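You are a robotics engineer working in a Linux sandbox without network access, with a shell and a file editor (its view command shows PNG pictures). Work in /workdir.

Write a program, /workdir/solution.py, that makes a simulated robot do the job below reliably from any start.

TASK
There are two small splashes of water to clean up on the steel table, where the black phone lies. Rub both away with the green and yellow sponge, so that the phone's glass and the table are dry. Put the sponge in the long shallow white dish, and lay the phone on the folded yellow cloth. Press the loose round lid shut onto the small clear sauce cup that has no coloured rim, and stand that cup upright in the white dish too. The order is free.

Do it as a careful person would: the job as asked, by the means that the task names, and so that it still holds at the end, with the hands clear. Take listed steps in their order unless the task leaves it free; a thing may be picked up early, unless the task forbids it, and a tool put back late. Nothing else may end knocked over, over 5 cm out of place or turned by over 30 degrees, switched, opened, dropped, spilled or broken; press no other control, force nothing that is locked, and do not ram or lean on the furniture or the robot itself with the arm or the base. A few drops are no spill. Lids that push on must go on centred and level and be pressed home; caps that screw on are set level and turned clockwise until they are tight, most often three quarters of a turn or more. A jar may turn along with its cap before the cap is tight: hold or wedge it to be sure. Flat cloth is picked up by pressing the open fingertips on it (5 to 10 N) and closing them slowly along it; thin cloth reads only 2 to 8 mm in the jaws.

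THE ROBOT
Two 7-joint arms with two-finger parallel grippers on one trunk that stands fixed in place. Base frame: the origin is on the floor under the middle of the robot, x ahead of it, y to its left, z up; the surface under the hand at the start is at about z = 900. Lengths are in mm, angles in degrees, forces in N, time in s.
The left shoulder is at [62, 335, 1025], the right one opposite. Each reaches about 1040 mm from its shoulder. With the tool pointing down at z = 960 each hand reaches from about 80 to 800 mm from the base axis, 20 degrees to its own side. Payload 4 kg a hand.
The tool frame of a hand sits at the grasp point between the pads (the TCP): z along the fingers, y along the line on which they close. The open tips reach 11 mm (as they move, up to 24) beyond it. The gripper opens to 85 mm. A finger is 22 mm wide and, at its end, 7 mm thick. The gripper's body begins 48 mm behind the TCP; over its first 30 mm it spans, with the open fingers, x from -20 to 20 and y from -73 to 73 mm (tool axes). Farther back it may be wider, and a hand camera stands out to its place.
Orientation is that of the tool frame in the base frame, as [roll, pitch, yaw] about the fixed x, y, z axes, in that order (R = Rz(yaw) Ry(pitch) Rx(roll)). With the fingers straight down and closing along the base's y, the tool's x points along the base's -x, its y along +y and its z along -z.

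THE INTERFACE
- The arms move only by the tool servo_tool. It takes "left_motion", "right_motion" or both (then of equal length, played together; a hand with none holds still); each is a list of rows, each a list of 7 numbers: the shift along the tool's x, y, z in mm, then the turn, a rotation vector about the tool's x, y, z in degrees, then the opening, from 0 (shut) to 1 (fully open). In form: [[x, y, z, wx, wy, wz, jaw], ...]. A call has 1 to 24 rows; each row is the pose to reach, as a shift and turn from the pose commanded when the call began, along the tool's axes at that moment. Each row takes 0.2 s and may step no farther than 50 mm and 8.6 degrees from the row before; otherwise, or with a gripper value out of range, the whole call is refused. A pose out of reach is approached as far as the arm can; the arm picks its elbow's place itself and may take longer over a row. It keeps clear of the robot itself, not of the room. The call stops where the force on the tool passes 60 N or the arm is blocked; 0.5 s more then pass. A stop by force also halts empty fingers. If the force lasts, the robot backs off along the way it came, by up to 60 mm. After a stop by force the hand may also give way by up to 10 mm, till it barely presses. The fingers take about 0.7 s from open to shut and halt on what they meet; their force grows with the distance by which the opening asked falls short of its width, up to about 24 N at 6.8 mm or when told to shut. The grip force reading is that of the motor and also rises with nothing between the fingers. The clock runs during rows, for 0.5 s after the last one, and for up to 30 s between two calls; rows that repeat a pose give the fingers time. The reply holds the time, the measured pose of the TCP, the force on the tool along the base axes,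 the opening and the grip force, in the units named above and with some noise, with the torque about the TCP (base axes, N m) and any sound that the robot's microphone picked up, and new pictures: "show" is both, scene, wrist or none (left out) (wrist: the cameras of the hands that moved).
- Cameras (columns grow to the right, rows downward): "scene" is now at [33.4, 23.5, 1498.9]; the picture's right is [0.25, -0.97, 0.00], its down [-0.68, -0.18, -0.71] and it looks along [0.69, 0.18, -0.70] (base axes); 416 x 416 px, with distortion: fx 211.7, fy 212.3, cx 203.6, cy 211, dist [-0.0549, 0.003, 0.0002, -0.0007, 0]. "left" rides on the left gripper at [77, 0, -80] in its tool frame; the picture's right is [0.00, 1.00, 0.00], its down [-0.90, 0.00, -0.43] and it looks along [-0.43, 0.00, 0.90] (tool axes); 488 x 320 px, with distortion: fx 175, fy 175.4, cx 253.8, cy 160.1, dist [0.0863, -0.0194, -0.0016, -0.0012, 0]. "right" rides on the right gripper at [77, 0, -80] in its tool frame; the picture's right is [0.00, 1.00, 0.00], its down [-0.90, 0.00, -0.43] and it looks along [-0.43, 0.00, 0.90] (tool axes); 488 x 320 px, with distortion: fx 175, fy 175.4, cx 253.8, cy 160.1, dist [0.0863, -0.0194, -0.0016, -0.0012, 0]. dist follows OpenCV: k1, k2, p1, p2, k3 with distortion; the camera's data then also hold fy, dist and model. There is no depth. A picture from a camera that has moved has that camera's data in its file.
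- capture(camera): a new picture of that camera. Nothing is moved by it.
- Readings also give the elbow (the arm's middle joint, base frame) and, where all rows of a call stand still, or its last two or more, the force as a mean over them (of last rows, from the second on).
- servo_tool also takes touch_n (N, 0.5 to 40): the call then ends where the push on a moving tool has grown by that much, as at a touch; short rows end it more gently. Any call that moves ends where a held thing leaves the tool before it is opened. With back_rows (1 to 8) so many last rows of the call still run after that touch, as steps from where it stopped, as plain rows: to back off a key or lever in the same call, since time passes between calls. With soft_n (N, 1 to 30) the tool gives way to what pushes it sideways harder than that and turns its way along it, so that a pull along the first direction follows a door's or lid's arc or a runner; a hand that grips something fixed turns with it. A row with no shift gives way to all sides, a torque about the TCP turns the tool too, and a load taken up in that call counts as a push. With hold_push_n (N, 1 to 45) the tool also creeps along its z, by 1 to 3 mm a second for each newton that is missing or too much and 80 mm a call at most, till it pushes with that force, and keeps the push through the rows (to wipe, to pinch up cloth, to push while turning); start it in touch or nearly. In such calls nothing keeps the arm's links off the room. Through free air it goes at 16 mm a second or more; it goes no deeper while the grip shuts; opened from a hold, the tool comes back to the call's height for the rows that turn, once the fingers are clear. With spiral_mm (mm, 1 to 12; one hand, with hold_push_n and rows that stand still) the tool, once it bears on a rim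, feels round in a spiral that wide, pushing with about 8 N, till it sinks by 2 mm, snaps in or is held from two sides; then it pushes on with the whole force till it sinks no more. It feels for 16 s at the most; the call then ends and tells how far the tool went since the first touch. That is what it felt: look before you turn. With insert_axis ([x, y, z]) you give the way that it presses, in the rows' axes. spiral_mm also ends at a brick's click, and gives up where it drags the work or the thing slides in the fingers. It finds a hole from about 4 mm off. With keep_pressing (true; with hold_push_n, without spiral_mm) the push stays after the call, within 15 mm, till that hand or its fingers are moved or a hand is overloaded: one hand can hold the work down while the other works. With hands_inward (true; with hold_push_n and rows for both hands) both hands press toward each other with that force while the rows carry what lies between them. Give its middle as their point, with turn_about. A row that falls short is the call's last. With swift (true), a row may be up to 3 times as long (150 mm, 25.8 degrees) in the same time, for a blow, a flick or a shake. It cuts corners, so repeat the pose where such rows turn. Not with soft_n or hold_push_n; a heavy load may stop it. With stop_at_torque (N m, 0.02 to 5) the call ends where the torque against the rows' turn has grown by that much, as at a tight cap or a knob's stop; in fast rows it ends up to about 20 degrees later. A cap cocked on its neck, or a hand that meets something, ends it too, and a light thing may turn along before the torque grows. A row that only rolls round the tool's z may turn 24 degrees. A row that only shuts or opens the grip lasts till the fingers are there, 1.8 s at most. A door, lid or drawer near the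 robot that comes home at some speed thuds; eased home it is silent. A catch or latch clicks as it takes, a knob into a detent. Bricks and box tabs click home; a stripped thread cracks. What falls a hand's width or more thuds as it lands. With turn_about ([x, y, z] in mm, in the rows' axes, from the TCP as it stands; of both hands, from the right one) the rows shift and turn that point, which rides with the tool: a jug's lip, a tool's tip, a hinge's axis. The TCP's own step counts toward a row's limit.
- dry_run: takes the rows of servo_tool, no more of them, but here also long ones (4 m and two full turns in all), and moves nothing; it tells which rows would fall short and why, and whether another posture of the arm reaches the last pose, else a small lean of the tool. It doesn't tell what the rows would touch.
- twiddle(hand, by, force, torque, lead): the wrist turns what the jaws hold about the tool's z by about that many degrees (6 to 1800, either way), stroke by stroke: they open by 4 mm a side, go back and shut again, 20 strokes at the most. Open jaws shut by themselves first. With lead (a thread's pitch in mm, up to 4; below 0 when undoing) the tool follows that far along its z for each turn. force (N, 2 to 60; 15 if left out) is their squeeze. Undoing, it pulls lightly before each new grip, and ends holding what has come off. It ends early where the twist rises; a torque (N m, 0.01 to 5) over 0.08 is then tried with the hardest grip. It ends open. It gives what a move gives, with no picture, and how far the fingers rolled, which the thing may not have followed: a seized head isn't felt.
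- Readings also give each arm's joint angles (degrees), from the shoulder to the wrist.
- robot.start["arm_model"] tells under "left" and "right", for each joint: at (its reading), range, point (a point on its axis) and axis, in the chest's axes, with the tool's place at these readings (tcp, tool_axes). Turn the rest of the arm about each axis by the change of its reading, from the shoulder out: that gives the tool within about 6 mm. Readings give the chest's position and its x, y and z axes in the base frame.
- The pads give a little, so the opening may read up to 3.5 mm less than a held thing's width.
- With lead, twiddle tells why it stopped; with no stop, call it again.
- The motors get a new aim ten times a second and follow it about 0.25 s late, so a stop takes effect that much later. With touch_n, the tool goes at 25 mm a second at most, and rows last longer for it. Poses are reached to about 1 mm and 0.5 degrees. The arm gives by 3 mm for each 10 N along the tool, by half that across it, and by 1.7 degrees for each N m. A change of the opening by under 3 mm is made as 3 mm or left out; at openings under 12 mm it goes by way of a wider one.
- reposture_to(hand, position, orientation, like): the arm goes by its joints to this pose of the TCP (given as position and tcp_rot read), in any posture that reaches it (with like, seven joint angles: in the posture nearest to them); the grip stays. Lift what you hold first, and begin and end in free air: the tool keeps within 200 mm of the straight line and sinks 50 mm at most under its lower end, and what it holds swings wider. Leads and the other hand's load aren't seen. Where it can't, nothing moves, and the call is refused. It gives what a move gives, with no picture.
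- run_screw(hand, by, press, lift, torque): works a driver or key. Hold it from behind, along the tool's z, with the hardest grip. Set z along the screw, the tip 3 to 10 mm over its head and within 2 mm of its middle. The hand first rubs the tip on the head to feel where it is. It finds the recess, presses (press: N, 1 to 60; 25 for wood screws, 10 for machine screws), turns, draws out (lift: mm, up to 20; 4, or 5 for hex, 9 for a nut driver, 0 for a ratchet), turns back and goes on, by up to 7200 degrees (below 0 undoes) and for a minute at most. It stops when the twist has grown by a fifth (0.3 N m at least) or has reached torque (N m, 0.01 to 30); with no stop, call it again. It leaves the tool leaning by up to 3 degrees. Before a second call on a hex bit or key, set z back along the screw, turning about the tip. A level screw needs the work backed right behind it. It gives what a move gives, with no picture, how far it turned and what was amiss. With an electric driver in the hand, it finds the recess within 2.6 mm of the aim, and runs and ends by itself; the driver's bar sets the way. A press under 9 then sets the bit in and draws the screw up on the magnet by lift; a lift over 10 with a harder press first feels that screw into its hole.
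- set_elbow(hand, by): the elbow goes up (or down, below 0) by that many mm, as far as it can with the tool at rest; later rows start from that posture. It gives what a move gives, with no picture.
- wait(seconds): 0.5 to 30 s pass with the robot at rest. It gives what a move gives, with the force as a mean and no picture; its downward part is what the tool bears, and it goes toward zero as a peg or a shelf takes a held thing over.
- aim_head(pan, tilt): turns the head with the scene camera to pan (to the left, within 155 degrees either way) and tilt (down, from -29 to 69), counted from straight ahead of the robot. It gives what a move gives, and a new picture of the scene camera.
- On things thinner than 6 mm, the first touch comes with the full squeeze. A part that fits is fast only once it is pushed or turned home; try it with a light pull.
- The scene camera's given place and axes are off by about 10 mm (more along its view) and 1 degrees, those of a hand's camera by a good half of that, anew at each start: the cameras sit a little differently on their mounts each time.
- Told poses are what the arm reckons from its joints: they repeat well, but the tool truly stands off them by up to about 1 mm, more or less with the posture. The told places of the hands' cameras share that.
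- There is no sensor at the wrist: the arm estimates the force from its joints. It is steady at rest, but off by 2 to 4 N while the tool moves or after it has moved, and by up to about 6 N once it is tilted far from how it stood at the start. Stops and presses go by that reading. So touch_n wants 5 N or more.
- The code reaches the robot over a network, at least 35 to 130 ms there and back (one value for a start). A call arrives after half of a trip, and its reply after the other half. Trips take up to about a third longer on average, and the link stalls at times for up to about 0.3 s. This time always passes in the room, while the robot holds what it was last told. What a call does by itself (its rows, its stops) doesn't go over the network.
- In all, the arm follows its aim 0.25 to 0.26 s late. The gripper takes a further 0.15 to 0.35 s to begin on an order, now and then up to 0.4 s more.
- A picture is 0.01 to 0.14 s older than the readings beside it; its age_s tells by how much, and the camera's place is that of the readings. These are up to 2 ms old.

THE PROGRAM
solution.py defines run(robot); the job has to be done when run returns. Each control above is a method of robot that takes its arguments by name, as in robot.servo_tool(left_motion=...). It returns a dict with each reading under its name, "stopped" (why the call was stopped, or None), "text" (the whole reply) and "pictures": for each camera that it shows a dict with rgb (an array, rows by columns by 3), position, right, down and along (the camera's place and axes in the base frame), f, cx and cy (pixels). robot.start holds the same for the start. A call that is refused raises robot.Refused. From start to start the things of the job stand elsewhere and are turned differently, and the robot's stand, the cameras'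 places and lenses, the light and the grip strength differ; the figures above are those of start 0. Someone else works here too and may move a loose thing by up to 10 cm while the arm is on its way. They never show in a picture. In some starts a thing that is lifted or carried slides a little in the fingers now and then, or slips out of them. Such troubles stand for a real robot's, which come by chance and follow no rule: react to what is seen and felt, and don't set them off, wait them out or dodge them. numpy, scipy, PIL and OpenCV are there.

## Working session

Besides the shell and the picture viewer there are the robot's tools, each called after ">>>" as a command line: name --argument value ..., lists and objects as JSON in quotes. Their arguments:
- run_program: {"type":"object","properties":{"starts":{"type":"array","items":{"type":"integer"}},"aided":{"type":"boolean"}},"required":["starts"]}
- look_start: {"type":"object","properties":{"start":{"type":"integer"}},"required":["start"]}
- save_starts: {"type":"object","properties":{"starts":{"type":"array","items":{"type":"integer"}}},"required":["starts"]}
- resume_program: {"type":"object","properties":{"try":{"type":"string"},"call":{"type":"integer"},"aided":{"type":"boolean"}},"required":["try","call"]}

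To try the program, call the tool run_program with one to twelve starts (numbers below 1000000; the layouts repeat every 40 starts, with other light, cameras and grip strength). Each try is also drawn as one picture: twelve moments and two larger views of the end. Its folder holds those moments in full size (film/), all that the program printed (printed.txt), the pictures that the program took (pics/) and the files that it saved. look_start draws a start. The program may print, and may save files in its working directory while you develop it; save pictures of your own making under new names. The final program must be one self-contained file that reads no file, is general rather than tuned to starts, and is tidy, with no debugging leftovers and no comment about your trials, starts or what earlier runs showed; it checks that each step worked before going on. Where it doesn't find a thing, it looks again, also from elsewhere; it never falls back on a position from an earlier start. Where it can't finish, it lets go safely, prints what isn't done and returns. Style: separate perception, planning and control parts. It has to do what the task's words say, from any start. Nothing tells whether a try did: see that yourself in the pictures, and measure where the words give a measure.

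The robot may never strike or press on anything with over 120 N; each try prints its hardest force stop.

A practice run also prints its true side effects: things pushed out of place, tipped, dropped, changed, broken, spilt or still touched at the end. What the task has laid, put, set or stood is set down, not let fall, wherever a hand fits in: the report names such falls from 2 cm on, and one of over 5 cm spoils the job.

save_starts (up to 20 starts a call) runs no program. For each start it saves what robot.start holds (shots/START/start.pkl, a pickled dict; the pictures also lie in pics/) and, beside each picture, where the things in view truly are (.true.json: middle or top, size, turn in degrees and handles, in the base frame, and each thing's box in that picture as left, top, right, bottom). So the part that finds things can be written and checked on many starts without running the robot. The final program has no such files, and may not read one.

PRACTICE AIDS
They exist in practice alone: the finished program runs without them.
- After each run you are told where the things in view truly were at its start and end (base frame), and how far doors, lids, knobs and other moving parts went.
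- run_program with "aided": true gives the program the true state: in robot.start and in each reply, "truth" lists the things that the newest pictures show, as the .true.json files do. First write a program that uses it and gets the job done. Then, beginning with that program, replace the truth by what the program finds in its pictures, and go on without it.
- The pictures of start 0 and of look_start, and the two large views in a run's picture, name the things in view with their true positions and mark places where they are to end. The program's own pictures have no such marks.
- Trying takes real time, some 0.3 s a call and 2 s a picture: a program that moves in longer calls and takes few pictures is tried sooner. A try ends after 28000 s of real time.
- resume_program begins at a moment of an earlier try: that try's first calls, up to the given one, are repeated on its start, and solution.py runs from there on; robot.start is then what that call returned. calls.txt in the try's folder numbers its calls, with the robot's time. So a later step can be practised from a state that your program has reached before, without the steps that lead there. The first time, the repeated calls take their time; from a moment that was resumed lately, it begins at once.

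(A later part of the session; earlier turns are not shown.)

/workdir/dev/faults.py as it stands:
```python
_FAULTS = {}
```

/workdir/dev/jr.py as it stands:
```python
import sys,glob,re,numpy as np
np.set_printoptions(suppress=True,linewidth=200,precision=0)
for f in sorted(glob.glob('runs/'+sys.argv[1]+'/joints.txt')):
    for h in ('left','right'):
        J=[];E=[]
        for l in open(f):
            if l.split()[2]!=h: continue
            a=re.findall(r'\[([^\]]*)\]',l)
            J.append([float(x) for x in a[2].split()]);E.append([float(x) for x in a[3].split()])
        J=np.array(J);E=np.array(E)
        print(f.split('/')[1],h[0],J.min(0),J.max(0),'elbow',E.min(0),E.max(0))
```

>>> run_program --starts '[126,130,131,132,133,134,135,136,137,138,139,140]' --aided true

```text
start 126: the program ran to its end; ended at 373 s after 206 calls; force stops 0; side effects: none; picture: runs/038_start126/film.png
truly, at the start (base frame, mm): sponge middle [581.0, -14.0, 916.0]; ladle rest top [547.0, 382.0, 904.0], turned -79.0 degrees; sauce cup middle [698.0, -61.0, 920.0], turned 75.0 degrees; ladle rest middle [547.0, 382.0, 912.0], turned -79.0 degrees; mobile phone middle [800.0, -194.0, 904.0], turned -64.0 degrees; folded cleaning cloth middle [780.0, 155.0, 910.0], turned -90.0 degrees; lid side flap middle [640.0, -332.0, 933.0], turned to 15.7 degrees (shut 104.0, open 0.0); box lid middle [616.0, -444.0, 916.0], turned to 7.8 degrees (shut 98.0, open 0.0); fried-chicken box middle [699.0, -465.0, 987.0], turned 80.0 degrees; box lid middle [639.0, -491.0, 916.0], turned to 9.8 degrees (shut 98.0, open 0.0)
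truly, at the end (base frame, mm): sponge middle [586.0, 389.0, 920.0]; ladle rest top [547.0, 382.0, 904.0], turned -79.0 degrees; sauce cup middle [479.0, 366.0, 924.0], turned 86.0 degrees; ladle rest middle [547.0, 382.0, 912.0], turned -79.0 degrees; mobile phone middle [781.0, 152.0, 925.0], turned -59.0 degrees; folded cleaning cloth middle [780.0, 155.0, 910.0], turned -90.0 degrees; lid side flap middle [515.0, -526.0, 965.0], turned to 99.4 degrees (shut 104.0, open 0.0); box lid middle [529.0, -618.0, 961.0], turned to 98.4 degrees (shut 98.0, open 0.0); fried-chicken box middle [558.0, -606.0, 959.0], turned -67.0 degrees; sauce cup lid middle [479.0, 366.0, 942.0], turned -63.0 degrees; lid side flap middle [600.0, -559.0, 908.0], turned to 1.3 degrees (shut 104.0, open 0.0); box lid middle [616.0, -444.0, 916.0], turned to 7.8 degrees (shut 98.0, open 0.0); box lid middle [639.0, -491.0, 916.0], turned to 9.8 degrees (shut 98.0, open 0.0); fried-chicken box middle [699.0, -465.0, 987.0], turned 80.0 degrees; fried-chicken box middle [704.0, -550.0, 982.0], turned 54.0 degrees; lid side flap middle [640.0, -332.0, 933.0], turned to 15.7 degrees (shut 104.0, open 0.0)
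truly, parts that move: lid side flap turns from 104 (shut) to 0 (open) degrees: 15.7 at the start, 1.3 to 15.7 on the way, 1.3 at the end; box lid turns from 98 (shut) to 0 (open) degrees: 7.8 at the start, 7.8 to 7.8 on the way, 7.8 at the end; box lid turns from 98 (shut) to 0 (open) degrees: 9.8 at the start, 9.8 to 9.8 on the way, 9.8 at the end; corner tab turns from 88 (shut) to 0 (open) degrees: 0 at the start, 0 to 0 on the way, 0 at the end; box lid turns from 98 (shut) to 0 (open) degrees: 7.8 at the start, 1.5 to 7.8 on the way, 7.8 at the end; box lid turns from 98 (shut) to 0 (open) degrees: 98.4 at the start, 98.4 to 98.4 on the way, 98.4 at the end; lid side flap turns from 104 (shut) to 0 (open) degrees: 3.6 at the start, 3.6 to 3.6 on the way, 3.6 at the end; lid side flap turns from 104 (shut) to 0 (open) degrees: 1.3 at the start, 1.3 to 1.3 on the way, 1.3 at the end

start 130: the program ran to its end; ended at 369 s after 205 calls; force stops 0; side effects: none; picture: runs/038_start130/film.png
truly, at the start (base frame, mm): sponge middle [594.0, -25.0, 916.0]; ladle rest top [559.0, 283.0, 904.0], turned -178.0 degrees; sauce cup middle [718.0, -32.0, 920.0], turned -10.0 degrees; ladle rest middle [559.0, 283.0, 912.0], turned -178.0 degrees; mobile phone middle [800.0, -194.0, 904.0], turned -64.0 degrees; folded cleaning cloth middle [780.0, 155.0, 910.0], turned -90.0 degrees; lid side flap middle [640.0, -332.0, 933.0], turned to 15.7 degrees (shut 104.0, open 0.0); box lid middle [615.0, -444.0, 916.0], turned to 7.8 degrees (shut 98.0, open 0.0); fried-chicken box middle [699.0, -465.0, 987.0], turned 80.0 degrees
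truly, at the end (base frame, mm): sponge middle [562.0, 224.0, 920.0]; ladle rest top [559.0, 283.0, 904.0], turned -178.0 degrees; sauce cup middle [558.0, 340.0, 924.0], turned 23.0 degrees; ladle rest middle [559.0, 283.0, 912.0], turned -178.0 degrees; mobile phone middle [778.0, 153.0, 925.0], turned -60.0 degrees; folded cleaning cloth middle [780.0, 155.0, 910.0], turned -90.0 degrees; box lid middle [529.0, -618.0, 961.0], turned to 98.4 degrees (shut 98.0, open 0.0); fried-chicken box middle [558.0, -606.0, 959.0], turned -67.0 degrees; sauce cup lid middle [558.0, 340.0, 942.0], turned -43.0 degrees; lid side flap middle [600.0, -559.0, 908.0], turned to 1.3 degrees (shut 104.0, open 0.0); box lid middle [615.0, -444.0, 916.0], turned to 7.8 degrees (shut 98.0, open 0.0); box lid middle [638.0, -492.0, 916.0], turned to 9.8 degrees (shut 98.0, open 0.0); fried-chicken box middle [699.0, -465.0, 987.0], turned 80.0 degrees; fried-chicken box middle [704.0, -550.0, 982.0], turned 54.0 degrees; lid side flap middle [640.0, -332.0, 933.0], turned to 15.7 degrees (shut 104.0, open 0.0); corner tab middle [718.0, 569.0, 901.0], turned to 0.0 degrees (shut 88.0, open 0.0)
truly, parts that move: lid side flap turns from 104 (shut) to 0 (open) degrees: 15.7 at the start, 1.3 to 15.7 on the way, 15.7 at the end; box lid turns from 98 (shut) to 0 (open) degrees: 7.8 at the start, 1.5 to 7.8 on the way, 7.8 at the end; corner tab turns from 88 (shut) to 0 (open) degrees: 0 at the start, 0 to 0 on the way, 0 at the end; box lid turns from 98 (shut) to 0 (open) degrees: 98.4 at the start, 98.4 to 98.4 on the way, 98.4 at the end; box lid turns from 98 (shut) to 0 (open) degrees: 7.8 at the start, 7.8 to 7.8 on the way, 7.8 at the end; lid side flap turns from 104 (shut) to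 0 (open) degrees: 1.3 at the start, 1.3 to 1.3 on the way, 1.3 at the end; lid side flap turns from 104 (shut) to 0 (open) degrees: 3.6 at the start, 3.6 to 3.6 on the way, 3.6 at the end; box lid turns from 98 (shut) to 0 (open) degrees: 9.8 at the start, 9.8 to 9.8 on the way, 9.8 at the end

start 131: the program ran to its end; ended at 391 s after 208 calls; force stops 0; side effects: none; picture: runs/038_start131/film.png
truly, at the start (base frame, mm): sponge middle [542.0, -28.0, 916.0]; ladle rest top [580.0, 417.0, 904.0], turned -179.0 degrees; sauce cup middle [650.0, -20.0, 920.0], turned -90.0 degrees; ladle rest middle [580.0, 417.0, 912.0], turned -179.0 degrees; mobile phone middle [750.0, -194.0, 904.0], turned -64.0 degrees; folded cleaning cloth middle [725.0, 136.0, 910.0], turned -72.0 degrees; lid side flap middle [590.0, -332.0, 933.0], turned to 15.7 degrees (shut 104.0, open 0.0); box lid middle [565.0, -444.0, 916.0], turned to 7.8 degrees (shut 98.0, open 0.0); sauce cup lid middle [780.0, -20.0, 905.0], turned -90.0 degrees; fried-chicken box middle [649.0, -465.0, 987.0], turned 80.0 degrees; box lid middle [588.0, -492.0, 916.0], turned to 9.8 degrees (shut 98.0, open 0.0)
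truly, at the end (base frame, mm): sponge middle [581.0, 359.0, 920.0]; ladle rest top [580.0, 417.0, 904.0], turned -179.0 degrees; sauce cup middle [581.0, 474.0, 924.0], turned -28.0 degrees; ladle rest middle [580.0, 417.0, 912.0], turned -179.0 degrees; mobile phone middle [731.0, 137.0, 925.0], turned -60.0 degrees; folded cleaning cloth middle [725.0, 136.0, 910.0], turned -72.0 degrees; box lid middle [479.0, -618.0, 961.0], turned to 98.4 degrees (shut 98.0, open 0.0); fried-chicken box middle [508.0, -606.0, 959.0], turned -67.0 degrees; sauce cup lid middle [581.0, 474.0, 942.0], turned -30.0 degrees; lid side flap middle [525.0, -589.0, 903.0], turned to 3.6 degrees (shut 104.0, open 0.0); lid side flap middle [550.0, -559.0, 908.0], turned to 1.3 degrees (shut 104.0, open 0.0); box lid middle [565.0, -444.0, 916.0], turned to 7.8 degrees (shut 98.0, open 0.0); fried-chicken box middle [649.0, -465.0, 987.0], turned 80.0 degrees; fried-chicken box middle [654.0, -550.0, 982.0], turned 54.0 degrees; box lid middle [588.0, -492.0, 916.0], turned to 9.8 degrees (shut 98.0, open 0.0); lid side flap middle [590.0, -332.0, 933.0], turned to 15.7 degrees (shut 104.0, open 0.0)
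truly, parts that move: lid side flap turns from 104 (shut) to 0 (open) degrees: 15.7 at the start, 1.3 to 15.7 on the way, 1.3 at the end; box lid turns from 98 (shut) to 0 (open) degrees: 7.8 at the start, 7.8 to 7.8 on the way, 7.8 at the end; box lid turns from 98 (shut) to 0 (open) degrees: 9.8 at the start, 9.8 to 9.8 on the way, 9.8 at the end; corner tab turns from 89 (shut) to 0 (open) degrees: 0 at the start, 0 to 0 on the way, 0 at the end; corner tab turns from 88 (shut) to 0 (open) degrees: 0 at the start, 0 to 0 on the way, 0 at the end; front wall panel turns from 83 (shut) to 0 (open) degrees: 0 at the start, 0 to 0 on the way, 0 at the end; front wall panel turns from 82 (shut) to 0 (open) degrees: 0 at the start, 0 to 0 on the way, 0 at the end; box lid turns from 98 (shut) to 0 (open) degrees: 7.8 at the start, 1.5 to 98.4 on the way, 1.5 at the end

start 132: the program ran to its end; ended at 407 s after 211 calls; force stops 0; side effects: none; picture: runs/038_start132/film.png
truly, at the start (base frame, mm): sponge middle [532.0, -48.0, 916.0]; ladle rest top [471.0, 205.0, 904.0], turned -157.0 degrees; sauce cup middle [687.0, -100.0, 920.0], turned -174.0 degrees; ladle rest middle [471.0, 205.0, 912.0], turned -157.0 degrees; mobile phone middle [750.0, -244.0, 904.0], turned -64.0 degrees; folded cleaning cloth middle [743.0, 98.0, 910.0], turned -76.0 degrees; lid side flap middle [590.0, -382.0, 933.0], turned to 15.7 degrees (shut 104.0, open 0.0)
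truly, at the end (base frame, mm): sponge middle [490.0, 149.0, 920.0]; ladle rest top [471.0, 205.0, 904.0], turned -157.0 degrees; sauce cup middle [449.0, 257.0, 924.0], turned -150.0 degrees; ladle rest middle [471.0, 205.0, 912.0], turned -157.0 degrees; mobile phone middle [742.0, 96.0, 925.0], turned -59.0 degrees; folded cleaning cloth middle [743.0, 98.0, 910.0], turned -76.0 degrees; box lid middle [479.0, -668.0, 961.0], turned to 98.4 degrees (shut 98.0, open 0.0); fried-chicken box middle [508.0, -656.0, 959.0], turned -67.0 degrees; box lid middle [566.0, -494.0, 916.0], turned to 7.8 degrees (shut 98.0, open 0.0); fried-chicken box middle [649.0, -515.0, 987.0], turned 80.0 degrees; lid side flap middle [550.0, -609.0, 908.0], turned to 1.3 degrees (shut 104.0, open 0.0); box lid middle [589.0, -541.0, 916.0], turned to 9.8 degrees (shut 98.0, open 0.0); lid side flap middle [525.0, -638.0, 903.0], turned to 3.6 degrees (shut 104.0, open 0.0); fried-chicken box middle [654.0, -600.0, 982.0], turned 54.0 degrees; lid side flap middle [590.0, -382.0, 933.0], turned to 15.7 degrees (shut 104.0, open 0.0); sauce cup lid middle [449.0, 257.0, 942.0], turned -66.0 degrees
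truly, parts that move: lid side flap turns from 104 (shut) to 0 (open) degrees: 15.7 at the start, 1.3 to 15.7 on the way, 15.7 at the end; corner tab turns from 89 (shut) to 0 (open) degrees: 0 at the start, 0 to 0 on the way, 0 at the end; corner tab turns from 88 (shut) to 0 (open) degrees: 0 at the start, 0 to 0 on the way, 0 at the end; front wall panel turns from 83 (shut) to 0 (open) degrees: 0 at the start, 0 to 0 on the way, 0 at the end; front wall panel turns from 82 (shut) to 0 (open) degrees: 0 at the start, 0 to 0 on the way, 0 at the end; box lid turns from 98 (shut) to 0 (open) degrees: 98.4 at the start, 98.4 to 98.4 on the way, 98.4 at the end; box lid turns from 98 (shut) to 0 (open) degrees: 7.8 at the start, 7.8 to 7.8 on the way, 7.8 at the end; lid side flap turns from 104 (shut) to 0 (open) degrees: 15.7 at the start, 15.7 to 15.7 on the way, 15.7 at the end

start 133: the program ran to its end; ended at 364 s after 198 calls; force stops 0; side effects: none; picture: runs/038_start133/film.png
truly, at the start (base frame, mm): sponge middle [481.0, 96.0, 916.0]; ladle rest top [448.0, 346.0, 904.0], turned 2.0 degrees; sauce cup middle [614.0, -39.0, 920.0], turned 120.0 degrees; ladle rest middle [448.0, 346.0, 912.0], turned 2.0 degrees; mobile phone middle [750.0, -194.0, 904.0], turned -64.0 degrees; folded cleaning cloth middle [730.0, 155.0, 910.0], turned -90.0 degrees; lid side flap middle [590.0, -332.0, 933.0], turned to 15.7 degrees (shut 104.0, open 0.0)
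truly, at the end (base frame, mm): sponge middle [449.0, 302.0, 920.0]; ladle rest top [448.0, 346.0, 904.0], turned 2.0 degrees; sauce cup middle [447.0, 403.0, 924.0], turned 168.0 degrees; ladle rest middle [448.0, 346.0, 912.0], turned 2.0 degrees; mobile phone middle [729.0, 152.0, 925.0], turned -59.0 degrees; folded cleaning cloth middle [730.0, 155.0, 910.0], turned -90.0 degrees; box lid middle [479.0, -618.0, 961.0], turned to 98.4 degrees (shut 98.0, open 0.0); fried-chicken box middle [508.0, -606.0, 959.0], turned -67.0 degrees; sauce cup lid middle [447.0, 403.0, 942.0], turned -43.0 degrees; lid side flap middle [525.0, -589.0, 903.0], turned to 3.6 degrees (shut 104.0, open 0.0); lid side flap middle [550.0, -559.0, 908.0], turned to 1.3 degrees (shut 104.0, open 0.0); fried-chicken box middle [649.0, -465.0, 987.0], turned 80.0 degrees; box lid middle [565.0, -444.0, 916.0], turned to 7.8 degrees (shut 98.0, open 0.0); fried-chicken box middle [654.0, -550.0, 982.0], turned 54.0 degrees; box lid middle [588.0, -492.0, 916.0], turned to 9.8 degrees (shut 98.0, open 0.0); lid side flap middle [590.0, -332.0, 933.0], turned to 15.7 degrees (shut 104.0, open 0.0)
truly, parts that move: lid side flap turns from 104 (shut) to 0 (open) degrees: 15.7 at the start, 1.3 to 15.7 on the way, 15.7 at the end; corner tab turns from 89 (shut) to 0 (open) degrees: 0 at the start, 0 to 0 on the way, 0 at the end; corner tab turns from 88 (shut) to 0 (open) degrees: 0 at the start, 0 to 0 on the way, 0 at the end; front wall panel turns from 83 (shut) to 0 (open) degrees: 0 at the start, 0 to 0 on the way, 0 at the end; front wall panel turns from 82 (shut) to 0 (open) degrees: 0 at the start, 0 to 0 on the way, 0 at the end; box lid turns from 98 (shut) to 0 (open) degrees: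 98.4 at the start, 98.4 to 98.4 on the way, 98.4 at the end; box lid turns from 98 (shut) to 0 (open) degrees: 7.8 at the start, 7.8 to 7.8 on the way, 7.8 at the end; lid side flap turns from 104 (shut) to 0 (open) degrees: 1.3 at the start, 1.3 to 1.3 on the way, 1.3 at the end

start 134: the program ran to its end; ended at 388 s after 209 calls; force stops 0; side effects: none; picture: runs/038_start134/film.png
truly, at the start (base frame, mm): sponge middle [436.0, 16.0, 916.0]; ladle rest top [471.0, 240.0, 904.0], turned 2.0 degrees; sauce cup middle [689.0, 37.0, 920.0], turned -98.0 degrees; ladle rest middle [471.0, 240.0, 912.0], turned 2.0 degrees; mobile phone middle [750.0, -144.0, 904.0], turned -64.0 degrees; folded cleaning cloth middle [715.0, 208.0, 910.0], turned -168.0 degrees; lid side flap middle [590.0, -282.0, 933.0], turned to 15.7 degrees (shut 104.0, open 0.0); box lid middle [565.0, -394.0, 916.0], turned to 7.8 degrees (shut 98.0, open 0.0); fried-chicken box middle [649.0, -415.0, 987.0], turned 80.0 degrees; box lid middle [588.0, -442.0, 916.0], turned to 9.8 degrees (shut 98.0, open 0.0); lid side flap middle [550.0, -509.0, 908.0], turned to 1.3 degrees (shut 104.0, open 0.0); fried-chicken box middle [508.0, -556.0, 959.0], turned -67.0 degrees; fried-chicken box middle [654.0, -500.0, 982.0], turned 54.0 degrees; box lid middle [479.0, -568.0, 961.0], turned to 98.4 degrees (shut 98.0, open 0.0); box lid middle [710.0, -437.0, 935.0], turned to 1.5 degrees (shut 98.0, open 0.0); lid side flap middle [824.0, 325.0, 1016.0], turned to -0.0 degrees (shut 101.0, open 0.0)
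truly, at the end (base frame, mm): sponge middle [470.0, 182.0, 920.0]; ladle rest top [471.0, 240.0, 904.0], turned 2.0 degrees; sauce cup middle [470.0, 304.0, 924.0], turned -64.0 degrees; ladle rest middle [471.0, 240.0, 912.0], turned 2.0 degrees; mobile phone middle [722.0, 203.0, 925.0], turned -47.0 degrees; folded cleaning cloth middle [715.0, 208.0, 910.0], turned -168.0 degrees; box lid middle [479.0, -568.0, 961.0], turned to 98.4 degrees (shut 98.0, open 0.0); fried-chicken box middle [508.0, -556.0, 959.0], turned -67.0 degrees; lid side flap middle [550.0, -509.0, 908.0], turned to 1.3 degrees (shut 104.0, open 0.0); fried-chicken box middle [654.0, -500.0, 982.0], turned 54.0 degrees; sauce cup lid middle [470.0, 304.0, 942.0], turned -56.0 degrees; fried-chicken box middle [649.0, -415.0, 987.0], turned 80.0 degrees; box lid middle [588.0, -442.0, 916.0], turned to 9.8 degrees (shut 98.0, open 0.0); box lid middle [565.0, -394.0, 916.0], turned to 7.8 degrees (shut 98.0, open 0.0); fried-chicken box middle [715.0, -621.0, 995.0], turned 7.0 degrees; fried-chicken box middle [751.0, -562.0, 1008.0], turned 24.0 degrees
truly, parts that move: lid side flap turns from 104 (shut) to 0 (open) degrees: 15.7 at the start, 15.7 to 15.7 on the way, 15.7 at the end; box lid turns from 98 (shut) to 0 (open) degrees: 7.8 at the start, 7.8 to 7.8 on the way, 7.8 at the end; box lid turns from 98 (shut) to 0 (open) degrees: 9.8 at the start, 9.8 to 9.8 on the way, 9.8 at the end; lid side flap turns from 104 (shut) to 0 (open) degrees: 1.3 at the start, 1.3 to 1.3 on the way, 1.3 at the end; box lid turns from 98 (shut) to 0 (open) degrees: 98.4 at the start, 98.4 to 98.4 on the way, 98.4 at the end; box lid turns from 98 (shut) to 0 (open) degrees: 1.5 at the start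, 1.5 to 1.5 on the way, 1.5 at the end; lid side flap turns from 101 (shut) to 0 (open) degrees: -0 at the start, -0 to -0 on the way, -0 at the end; corner tab turns from 89 (shut) to 0 (open) degrees: 0 at the start, 0 to 0 on the way, 0 at the end

start 135: the program ran to its end; ended at 377 s after 201 calls; force stops 0; side effects: none; picture: runs/038_start135/film.png
truly, at the start (base frame, mm): sponge middle [465.0, -50.0, 916.0]; ladle rest top [500.0, 194.0, 904.0], turned 1.0 degrees; sauce cup middle [674.0, -116.0, 920.0], turned 29.0 degrees; ladle rest middle [500.0, 194.0, 912.0], turned 1.0 degrees; mobile phone middle [750.0, -244.0, 904.0], turned -64.0 degrees; folded cleaning cloth middle [730.0, 105.0, 910.0], turned -90.0 degrees; lid side flap middle [590.0, -382.0, 933.0], turned to 15.7 degrees (shut 104.0, open 0.0); box lid middle [566.0, -494.0, 916.0], turned to 7.8 degrees (shut 98.0, open 0.0); fried-chicken box middle [649.0, -515.0, 987.0], turned 80.0 degrees; box lid middle [589.0, -541.0, 916.0], turned to 9.8 degrees (shut 98.0, open 0.0)
truly, at the end (base frame, mm): sponge middle [496.0, 136.0, 920.0]; ladle rest top [500.0, 194.0, 904.0], turned 1.0 degrees; sauce cup middle [499.0, 252.0, 924.0], turned 45.0 degrees; ladle rest middle [500.0, 194.0, 912.0], turned 1.0 degrees; mobile phone middle [735.0, 101.0, 925.0], turned -63.0 degrees; folded cleaning cloth middle [730.0, 105.0, 910.0], turned -90.0 degrees; box lid middle [479.0, -668.0, 961.0], turned to 98.4 degrees (shut 98.0, open 0.0); fried-chicken box middle [508.0, -656.0, 959.0], turned -67.0 degrees; box lid middle [566.0, -494.0, 916.0], turned to 7.8 degrees (shut 98.0, open 0.0); fried-chicken box middle [649.0, -515.0, 987.0],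 turned 80.0 degrees; lid side flap middle [550.0, -609.0, 908.0], turned to 1.3 degrees (shut 104.0, open 0.0); box lid middle [589.0, -541.0, 916.0], turned to 9.8 degrees (shut 98.0, open 0.0); lid side flap middle [525.0, -638.0, 903.0], turned to 3.6 degrees (shut 104.0, open 0.0); fried-chicken box middle [654.0, -600.0, 982.0], turned 54.0 degrees; lid side flap middle [590.0, -382.0, 933.0], turned to 15.7 degrees (shut 104.0, open 0.0); sauce cup lid middle [499.0, 252.0, 942.0], turned -119.0 degrees
truly, parts that move: lid side flap turns from 104 (shut) to 0 (open) degrees: 15.7 at the start, 1.3 to 15.7 on the way, 15.7 at the end; box lid turns from 98 (shut) to 0 (open) degrees: 7.8 at the start, 7.8 to 7.8 on the way, 7.8 at the end; box lid turns from 98 (shut) to 0 (open) degrees: 9.8 at the start, 9.8 to 9.8 on the way, 9.8 at the end; corner tab turns from 89 (shut) to 0 (open) degrees: 0 at the start, 0 to 0 on the way, 0 at the end; corner tab turns from 88 (shut) to 0 (open) degrees: 0 at the start, 0 to 0 on the way, 0 at the end; front wall panel turns from 83 (shut) to 0 (open) degrees: 0 at the start, 0 to 0 on the way, 0 at the end; front wall panel turns from 82 (shut) to 0 (open) degrees: 0 at the start, 0 to 0 on the way, 0 at the end; box lid turns from 98 (shut) to 0 (open) degrees: 7.8 at the start, 1.5 to 7.8 on the way, 7.8 at the end

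start 136: the program ran to its end; ended at 381 s after 204 calls; force stops 0; side effects: none; picture: runs/038_start136/film.png
truly, at the start (base frame, mm): sponge middle [469.0, 60.0, 916.0]; ladle rest top [419.0, 285.0, 904.0], turned 5.0 degrees; sauce cup middle [549.0, -64.0, 920.0], turned 103.0 degrees; ladle rest middle [419.0, 285.0, 912.0], turned 5.0 degrees; mobile phone middle [700.0, -244.0, 904.0], turned -64.0 degrees; folded cleaning cloth middle [680.0, 105.0, 910.0], turned -90.0 degrees; lid side flap middle [540.0, -382.0, 933.0], turned to 15.7 degrees (shut 104.0, open 0.0); box lid middle [515.0, -494.0, 916.0], turned to 7.8 degrees (shut 98.0, open 0.0); fried-chicken box middle [599.0, -515.0, 987.0], turned 80.0 degrees; lid side flap middle [774.0, 225.0, 1016.0], turned to -0.0 degrees (shut 101.0, open 0.0); rice meal box middle [685.0, 345.0, 929.0], turned -88.0 degrees; sauce cup lid middle [730.0, -70.0, 905.0], turned -90.0 degrees; box lid middle [771.0, 348.0, 1025.0], turned to -8.0 degrees (shut 97.0, open 0.0); box lid middle [538.0, -542.0, 916.0], turned to 9.8 degrees (shut 98.0, open 0.0)
truly, at the end (base frame, mm): sponge middle [420.0, 227.0, 920.0]; ladle rest top [419.0, 285.0, 904.0], turned 5.0 degrees; sauce cup middle [414.0, 343.0, 924.0], turned 138.0 degrees; ladle rest middle [419.0, 285.0, 912.0], turned 5.0 degrees; mobile phone middle [685.0, 100.0, 925.0], turned -61.0 degrees; folded cleaning cloth middle [680.0, 105.0, 910.0], turned -90.0 degrees; box lid middle [429.0, -668.0, 961.0], turned to 98.4 degrees (shut 98.0, open 0.0); fried-chicken box middle [458.0, -656.0, 959.0], turned -67.0 degrees; fried-chicken box middle [599.0, -515.0, 987.0], turned 80.0 degrees; box lid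 middle [515.0, -494.0, 916.0], turned to 7.8 degrees (shut 98.0, open 0.0); sauce cup lid middle [414.0, 343.0, 942.0], turned -40.0 degrees; fried-chicken box middle [604.0, -600.0, 982.0], turned 54.0 degrees; box lid middle [538.0, -542.0, 916.0], turned to 9.8 degrees (shut 98.0, open 0.0); lid side flap middle [500.0, -609.0, 908.0], turned to 1.3 degrees (shut 104.0, open 0.0); lid side flap middle [475.0, -639.0, 903.0], turned to 3.6 degrees (shut 104.0, open 0.0); lid side flap middle [540.0, -382.0, 933.0], turned to 15.7 degrees (shut 104.0, open 0.0)
truly, parts that move: lid side flap turns from 104 (shut) to 0 (open) degrees: 15.7 at the start, 15.7 to 15.7 on the way, 15.7 at the end; box lid turns from 98 (shut) to 0 (open) degrees: 7.8 at the start, 7.8 to 7.8 on the way, 7.8 at the end; lid side flap turns from 101 (shut) to 0 (open) degrees: -0 at the start, -0 to -0 on the way, -0 at the end; box lid turns from 97 (shut) to 0 (open) degrees: -8 at the start, -8 to -8 on the way, -8 at the end; box lid turns from 98 (shut) to 0 (open) degrees: 9.8 at the start, 9.8 to 9.8 on the way, 9.8 at the end; lid side flap turns from 104 (shut) to 0 (open) degrees: 15.7 at the start, 1.3 to 15.7 on the way, 15.7 at the end; corner tab turns from 88 (shut) to 0 (open) degrees: 0 at the start, 0 to 0 on the way, 0 at the end; corner tab turns from 89 (shut) to 0 (open) degrees: 0 at the start, 0 to 0 on the way, 0 at the end

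start 137: the program ran to its end; ended at 381 s after 205 calls; force stops 0; side effects: none; picture: runs/038_start137/film.png
truly, at the start (base frame, mm): sponge middle [384.0, 33.0, 916.0]; ladle rest top [420.0, 320.0, 904.0], turned -1.0 degrees; sauce cup middle [636.0, -22.0, 920.0], turned -105.0 degrees; ladle rest middle [420.0, 320.0, 912.0], turned -1.0 degrees; mobile phone middle [700.0, -144.0, 904.0], turned -64.0 degrees; folded cleaning cloth middle [680.0, 205.0, 910.0], turned -90.0 degrees; lid side flap middle [540.0, -282.0, 933.0], turned to 15.7 degrees (shut 104.0, open 0.0); lid side flap middle [774.0, 325.0, 1016.0], turned to -0.0 degrees (shut 101.0, open 0.0); sauce cup lid middle [730.0, 30.0, 905.0], turned -90.0 degrees; rice meal box middle [685.0, 445.0, 929.0], turned -88.0 degrees; box lid middle [515.0, -394.0, 916.0], turned to 7.8 degrees (shut 98.0, open 0.0); box lid middle [771.0, 448.0, 1025.0], turned to -8.0 degrees (shut 97.0, open 0.0)
truly, at the end (base frame, mm): sponge middle [415.0, 262.0, 920.0]; ladle rest top [420.0, 320.0, 904.0], turned -1.0 degrees; sauce cup middle [424.0, 379.0, 924.0], turned -60.0 degrees; ladle rest middle [420.0, 320.0, 912.0], turned -1.0 degrees; mobile phone middle [686.0, 203.0, 925.0], turned -49.0 degrees; folded cleaning cloth middle [680.0, 205.0, 910.0], turned -90.0 degrees; box lid middle [429.0, -568.0, 961.0], turned to 98.4 degrees (shut 98.0, open 0.0); fried-chicken box middle [458.0, -556.0, 959.0], turned -67.0 degrees; sauce cup lid middle [424.0, 379.0, 942.0], turned -46.0 degrees; fried-chicken box middle [604.0, -500.0, 982.0], turned 54.0 degrees; lid side flap middle [475.0, -539.0, 903.0], turned to 3.6 degrees (shut 104.0, open 0.0);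 lid side flap middle [500.0, -509.0, 908.0], turned to 1.3 degrees (shut 104.0, open 0.0); fried-chicken box middle [599.0, -415.0, 987.0], turned 80.0 degrees; box lid middle [538.0, -442.0, 916.0], turned to 9.8 degrees (shut 98.0, open 0.0); box lid middle [515.0, -394.0, 916.0], turned to 7.8 degrees (shut 98.0, open 0.0); lid side flap middle [587.0, -585.0, 908.0], turned to 1.3 degrees (shut 104.0, open 0.0)
truly, parts that move: lid side flap turns from 104 (shut) to 0 (open) degrees: 15.7 at the start, 15.7 to 15.7 on the way, 15.7 at the end; lid side flap turns from 101 (shut) to 0 (open) degrees: -0 at the start, -0 to -0 on the way, -0 at the end; box lid turns from 98 (shut) to 0 (open) degrees: 7.8 at the start, 7.8 to 7.8 on the way, 7.8 at the end; box lid turns from 97 (shut) to 0 (open) degrees: -8 at the start, -8 to -8 on the way, -8 at the end; box lid turns from 98 (shut) to 0 (open) degrees: 7.8 at the start, 1.5 to 9.8 on the way, 7.8 at the end; corner tab turns from 89 (shut) to 0 (open) degrees: 0 at the start, 0 to 0 on the way, 0 at the end; corner tab turns from 88 (shut) to 0 (open) degrees: 0 at the start, 0 to 0 on the way, 0 at the end; lid side flap turns from 101 (shut) to 0 (open) degrees: -0 at the start, -0 to -0 on the way, -0 at the end

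start 138: the program ran to its end; ended at 363 s after 206 calls; force stops 0; side effects: none; picture: runs/038_start138/film.png
truly, at the start (base frame, mm): sponge middle [484.0, -33.0, 916.0]; ladle rest top [479.0, 237.0, 904.0], turned -10.0 degrees; sauce cup middle [646.0, -68.0, 920.0], turned -88.0 degrees; ladle rest middle [479.0, 237.0, 912.0], turned -10.0 degrees; mobile phone middle [750.0, -194.0, 904.0], turned -64.0 degrees; folded cleaning cloth middle [681.0, 148.0, 910.0], turned 12.0 degrees; lid side flap middle [590.0, -332.0, 933.0], turned to 15.7 degrees (shut 104.0, open 0.0); rice meal box middle [735.0, 395.0, 929.0], turned -88.0 degrees; sauce cup lid middle [780.0, -20.0, 905.0], turned -90.0 degrees; box lid middle [566.0, -444.0, 916.0], turned to 7.8 degrees (shut 98.0, open 0.0)
truly, at the end (base frame, mm): sponge middle [464.0, 180.0, 920.0]; ladle rest top [479.0, 237.0, 904.0], turned -10.0 degrees; sauce cup middle [489.0, 295.0, 924.0], turned -56.0 degrees; ladle rest middle [479.0, 237.0, 912.0], turned -10.0 degrees; mobile phone middle [683.0, 148.0, 925.0], turned -53.0 degrees; folded cleaning cloth middle [681.0, 148.0, 910.0], turned 12.0 degrees; box lid middle [479.0, -618.0, 961.0], turned to 98.4 degrees (shut 98.0, open 0.0); fried-chicken box middle [508.0, -606.0, 959.0], turned -67.0 degrees; lid side flap middle [525.0, -588.0, 903.0], turned to 3.6 degrees (shut 104.0, open 0.0); lid side flap middle [550.0, -559.0, 908.0], turned to 1.3 degrees (shut 104.0, open 0.0); fried-chicken box middle [649.0, -465.0, 987.0], turned 80.0 degrees; box lid middle [566.0, -444.0, 916.0], turned to 7.8 degrees (shut 98.0, open 0.0); fried-chicken box middle [654.0, -550.0, 982.0], turned 54.0 degrees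; box lid middle [589.0, -491.0, 916.0], turned to 9.8 degrees (shut 98.0, open 0.0); sauce cup lid middle [489.0, 295.0, 942.0], turned -55.0 degrees; lid side flap middle [590.0, -332.0, 933.0], turned to 15.7 degrees (shut 104.0, open 0.0)
truly, parts that move: lid side flap turns from 104 (shut) to 0 (open) degrees: 15.7 at the start, 1.3 to 15.7 on the way, 15.7 at the end; box lid turns from 98 (shut) to 0 (open) degrees: 7.8 at the start, 1.5 to 7.8 on the way, 1.5 at the end; corner tab turns from 89 (shut) to 0 (open) degrees: 0 at the start, 0 to 0 on the way, 0 at the end; corner tab turns from 88 (shut) to 0 (open) degrees: 0 at the start, 0 to 0 on the way, 0 at the end; front wall panel turns from 83 (shut) to 0 (open) degrees: 0 at the start, 0 to 0 on the way, 0 at the end; front wall panel turns from 82 (shut) to 0 (open) degrees: 0 at the start, 0 to 0 on the way, 0 at the end; box lid turns from 98 (shut) to 0 (open) degrees: 98.4 at the start, 98.4 to 98.4 on the way, 98.4 at the end; box lid turns from 98 (shut) to 0 (open) degrees: 7.8 at the start, 7.8 to 7.8 on the way, 7.8 at the end

start 139: the program ran to its end; ended at 384 s after 215 calls; force stops 0; side effects: none; picture: runs/038_start139/film.png
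truly, at the start (base frame, mm): sponge middle [416.0, -29.0, 916.0]; ladle rest top [420.0, 186.0, 904.0], turned 173.0 degrees; sauce cup middle [557.0, -55.0, 920.0], turned -3.0 degrees; ladle rest middle [420.0, 186.0, 912.0], turned 173.0 degrees; mobile phone middle [700.0, -244.0, 904.0], turned -64.0 degrees; folded cleaning cloth middle [655.0, 104.0, 910.0], turned 100.0 degrees; lid side flap middle [540.0, -382.0, 933.0], turned to 15.7 degrees (shut 104.0, open 0.0); box lid middle [516.0, -494.0, 916.0], turned to 7.8 degrees (shut 98.0, open 0.0); fried-chicken box middle [599.0, -515.0, 987.0], turned 80.0 degrees; sauce cup lid middle [730.0, -70.0, 905.0], turned -90.0 degrees; box lid middle [539.0, -541.0, 916.0], turned to 9.8 degrees (shut 98.0, open 0.0)
truly, at the end (base frame, mm): sponge middle [408.0, 128.0, 920.0]; ladle rest top [420.0, 186.0, 904.0], turned 173.0 degrees; sauce cup middle [427.0, 250.0, 924.0], turned 35.0 degrees; ladle rest middle [420.0, 186.0, 912.0], turned 173.0 degrees; mobile phone middle [648.0, 102.0, 925.0], turned -55.0 degrees; folded cleaning cloth middle [655.0, 104.0, 910.0], turned 100.0 degrees; box lid middle [429.0, -668.0, 961.0], turned to 98.4 degrees (shut 98.0, open 0.0); fried-chicken box middle [458.0, -656.0, 959.0], turned -67.0 degrees; fried-chicken box middle [599.0, -515.0, 987.0], turned 80.0 degrees; box lid middle [516.0, -494.0, 916.0], turned to 7.8 degrees (shut 98.0, open 0.0); fried-chicken box middle [604.0, -600.0, 982.0], turned 54.0 degrees; box lid middle [539.0, -541.0, 916.0], turned to 9.8 degrees (shut 98.0, open 0.0); lid side flap middle [500.0, -609.0, 908.0], turned to 1.3 degrees (shut 104.0, open 0.0); lid side flap middle [475.0, -638.0, 903.0], turned to 3.6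 degrees (shut 104.0, open 0.0); lid side flap middle [540.0, -382.0, 933.0], turned to 15.7 degrees (shut 104.0, open 0.0); corner tab middle [618.0, 519.0, 901.0], turned to 0.0 degrees (shut 88.0, open 0.0)
truly, parts that move: lid side flap turns from 104 (shut) to 0 (open) degrees: 15.7 at the start, 1.3 to 15.7 on the way, 15.7 at the end; box lid turns from 98 (shut) to 0 (open) degrees: 7.8 at the start, 7.8 to 7.8 on the way, 7.8 at the end; box lid turns from 98 (shut) to 0 (open) degrees: 9.8 at the start, 9.8 to 9.8 on the way, 9.8 at the end; lid side flap turns from 104 (shut) to 0 (open) degrees: 15.7 at the start, 15.7 to 15.7 on the way, 15.7 at the end; corner tab turns from 89 (shut) to 0 (open) degrees: 0 at the start, 0 to 0 on the way, 0 at the end; corner tab turns from 88 (shut) to 0 (open) degrees: 0 at the start, 0 to 0 on the way, 0 at the end; box lid turns from 98 (shut) to 0 (open) degrees: 7.8 at the start, 1.5 to 7.8 on the way, 1.5 at the end; front wall panel turns from 83 (shut) to 0 (open) degrees: 0 at the start, 0 to 0 on the way, 0 at the end

start 140: the program ran to its end; ended at 378 s after 209 calls; force stops 0; side effects: none; picture: runs/038_start140/film.png
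truly, at the start (base frame, mm): sponge middle [476.0, 7.0, 916.0]; ladle rest top [509.0, 398.0, 904.0], turned 136.0 degrees; sauce cup middle [653.0, -103.0, 920.0], turned -51.0 degrees; ladle rest middle [509.0, 398.0, 912.0], turned 136.0 degrees; mobile phone middle [750.0, -244.0, 904.0], turned -64.0 degrees; folded cleaning cloth middle [748.0, 102.0, 910.0], turned 17.0 degrees; lid side flap middle [590.0, -382.0, 933.0], turned to 15.7 degrees (shut 104.0, open 0.0); box lid middle [565.0, -494.0, 916.0], turned to 7.8 degrees (shut 98.0, open 0.0); fried-chicken box middle [649.0, -515.0, 987.0], turned 80.0 degrees
truly, at the end (base frame, mm): sponge middle [468.0, 355.0, 920.0]; ladle rest top [509.0, 398.0, 904.0], turned 136.0 degrees; sauce cup middle [549.0, 440.0, 924.0], turned -65.0 degrees; ladle rest middle [509.0, 398.0, 912.0], turned 136.0 degrees; mobile phone middle [745.0, 99.0, 925.0], turned -57.0 degrees; folded cleaning cloth middle [748.0, 102.0, 910.0], turned 17.0 degrees; box lid middle [479.0, -668.0, 961.0], turned to 98.4 degrees (shut 98.0, open 0.0); fried-chicken box middle [508.0, -656.0, 959.0], turned -67.0 degrees; sauce cup lid middle [549.0, 440.0, 942.0], turned -102.0 degrees; box lid middle [565.0, -494.0, 916.0], turned to 7.8 degrees (shut 98.0, open 0.0); fried-chicken box middle [649.0, -515.0, 987.0], turned 80.0 degrees; lid side flap middle [550.0, -609.0, 908.0], turned to 1.3 degrees (shut 104.0, open 0.0); box lid middle [588.0, -542.0, 916.0], turned to 9.8 degrees (shut 98.0, open 0.0); lid side flap middle [525.0, -639.0, 903.0], turned to 3.6 degrees (shut 104.0, open 0.0); fried-chicken box middle [654.0, -600.0, 982.0], turned 54.0 degrees; lid side flap middle [590.0, -382.0, 933.0], turned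 to 15.7 degrees (shut 104.0, open 0.0)
truly, parts that move: lid side flap turns from 104 (shut) to 0 (open) degrees: 15.7 at the start, 1.3 to 15.7 on the way, 1.3 at the end; box lid turns from 98 (shut) to 0 (open) degrees: 7.8 at the start, 1.5 to 98.4 on the way, 7.8 at the end; corner tab turns from 88 (shut) to 0 (open) degrees: 0 at the start, 0 to 0 on the way, 0 at the end; corner tab turns from 89 (shut) to 0 (open) degrees: 0 at the start, 0 to 0 on the way, 0 at the end; front wall panel turns from 83 (shut) to 0 (open) degrees: 0 at the start, 0 to 0 on the way, 0 at the end; front wall panel turns from 82 (shut) to 0 (open) degrees: 0 at the start, 0 to 0 on the way, 0 at the end; box lid turns from 98 (shut) to 0 (open) degrees: 98.4 at the start, 98.4 to 98.4 on the way, 98.4 at the end; box lid turns from 98 (shut) to 0 (open) degrees: 7.8 at the start, 7.8 to 7.8 on the way, 7.8 at the end
```

```bash
cd /workdir && python3 dev/jr.py '038*' | tail -30; cat dev/build.sh; wc -l src/*.py
```

```text
038_start126 l [-40. -16. -25.  54. -24.  25. -88.] [ 43.  49.  39. 123.  17. 110.  57.] elbow [ -60.  190. 1304.] [ 343.  390. 1446.]
038_start126 r [-48.  -2. -80.  28. -51.   2. -68.] [ 75.  62.  49. 114.  56. 105. 145.] elbow [  36. -573. 1217.] [ 388.    1. 1445.]
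038_start130 l [-34. -15. -84.  53.  -6.  22. -51.] [ 25.  49.  15. 114.  24. 107. 138.] elbow [ -53.  201. 1303.] [ 349.  427. 1445.]
038_start130 r [ -27.   -2.  -45.   28.  -22.   19. -105.] [ 55.  58.  41. 112.  46. 105. 146.] elbow [  45. -372. 1244.] [ 387. -102. 1445.]
038_start131 l [-45. -17. -30.  64. -12.  26. -46.] [ 33.  42.  35. 110.  17. 104. 147.] elbow [ -63.  251. 1340.] [ 327.  462. 1444.]
038_start131 r [-24.  -2. -42.  27. -50.  13. -62.] [110.  58.  76. 120.  33. 108. 144.] elbow [  45. -409. 1247.] [ 382.   -9. 1445.]
038_start132 l [-28. -16. -31.  49. -11.  19. -46.] [ 32.  51.  32. 129.  19. 104. 143.] elbow [ -61.  177. 1290.] [ 348.  373. 1445.]
038_start132 r [-28. -32. -44.  28. -34.  27. -56.] [122.  54. 124. 123.  34. 110. 149.] elbow [  49. -531. 1274.] [ 357.  -93. 1446.]
038_start133 l [-42. -16. -22.  64. -29.  20. -45.] [ 28.  38.  44. 130.  19. 105.  69.] elbow [ -56.  214. 1359.] [ 287.  376. 1445.]
038_start133 r [-22.  -2. -36.  26. -22.  21. -55.] [ 42.  54.  33. 120.  26. 104.  53.] elbow [  47. -366. 1274.] [ 379. -117. 1445.]
038_start134 l [-62. -22. -65.  42. -23.  21. -50.] [ 11.  54.  15. 127.  29. 103. 156.] elbow [ -74.  237. 1273.] [ 396.  444. 1445.]
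038_start134 r [-27.  -2. -48.  27. -30.  21. -64.] [ 84.  58.  48. 118.  36. 104. 149.] elbow [  40. -372. 1245.] [ 348.  -24. 1445.]
038_start135 l [-42. -19. -42.  50. -16.  21. -48.] [ 28.  52.  25. 121.  30. 104.  52.] elbow [ -69.  181. 1285.] [ 355.  394. 1445.]
038_start135 r [-39.  -2. -78.  28. -40.  27. -61.] [ 64.  54.  50. 123.  31. 104. 146.] elbow [  43. -413. 1271.] [ 372.  -89. 1445.]
038_start136 l [-44. -21. -50.  63. -32.  19. -52.] [ 41.  33.   9. 135.  38. 103. 156.] elbow [ -71.  185. 1379.] [ 272.  395. 1446.]
038_start136 r [-24. -28. -65.  27. -27.  17. -78.] [ 95.  50.  78. 130.  32. 105. 143.] elbow [  44. -518. 1296.] [ 327.  -23. 1446.]
038_start137 l [-46. -19. -42.  27. -31.  19. -53.] [ 25.  39.   6. 133.  26. 103. 153.] elbow [ -65.  223. 1351.] [ 309.  385. 1445.]
038_start137 r [  -9.   -2.  -32.   27.  -35.   17. -116.] [ 78.  54.  52. 124.  50. 104.  64.] elbow [  48. -350. 1274.] [ 319.  -19. 1445.]
038_start138 l [-34. -18. -44.  59. -16.  20. -53.] [ 11.  41.   6. 124.  27. 106. 143.] elbow [ -67.  284. 1345.] [ 330.  382. 1446.]
038_start138 r [-19.  -2. -37.  29. -30.  21. -70.] [ 80.  52.  45. 121.  29. 104. 146.] elbow [  47. -363. 1286.] [ 365.  -30. 1445.]
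038_start139 l [-58. -19. -61.  64. -24.  20. -47.] [ 28.  36.  28. 132.  28. 104. 143.] elbow [ -66.  251. 1369.] [ 289.  396. 1446.]
038_start139 r [-32. -26. -56.  28. -36.  26. -98.] [ 94.  45.  81. 130.  40. 112. 152.] elbow [  40. -510. 1322.] [ 332.  -87. 1446.]
038_start140 l [-59. -17. -49.  58. -25.  42. -46.] [ 30.  47.  33. 115.  20. 104. 148.] elbow [ -64.  180. 1311.] [ 330.  525. 1445.]
038_start140 r [-28.  -2. -48.  29. -44.  23. -64.] [ 66.  54.  57. 123.  36. 104. 151.] elbow [  42. -388. 1268.] [ 353.  -34. 1445.]
#!/bin/bash
cd /workdir; cat src/*.py > solution.py
[ "$1" = final ] || sed '/^#FAULTS/r dev/faults.py' dev/hook.py >> solution.py
python -c "import ast;ast.parse(open('solution.py').read())"; wc -l solution.py
  213 src/10_model.py
  529 src/20_perception.py
  354 src/30_planning.py
  134 src/40_control.py
  471 src/50_task.py
 1701 total
```

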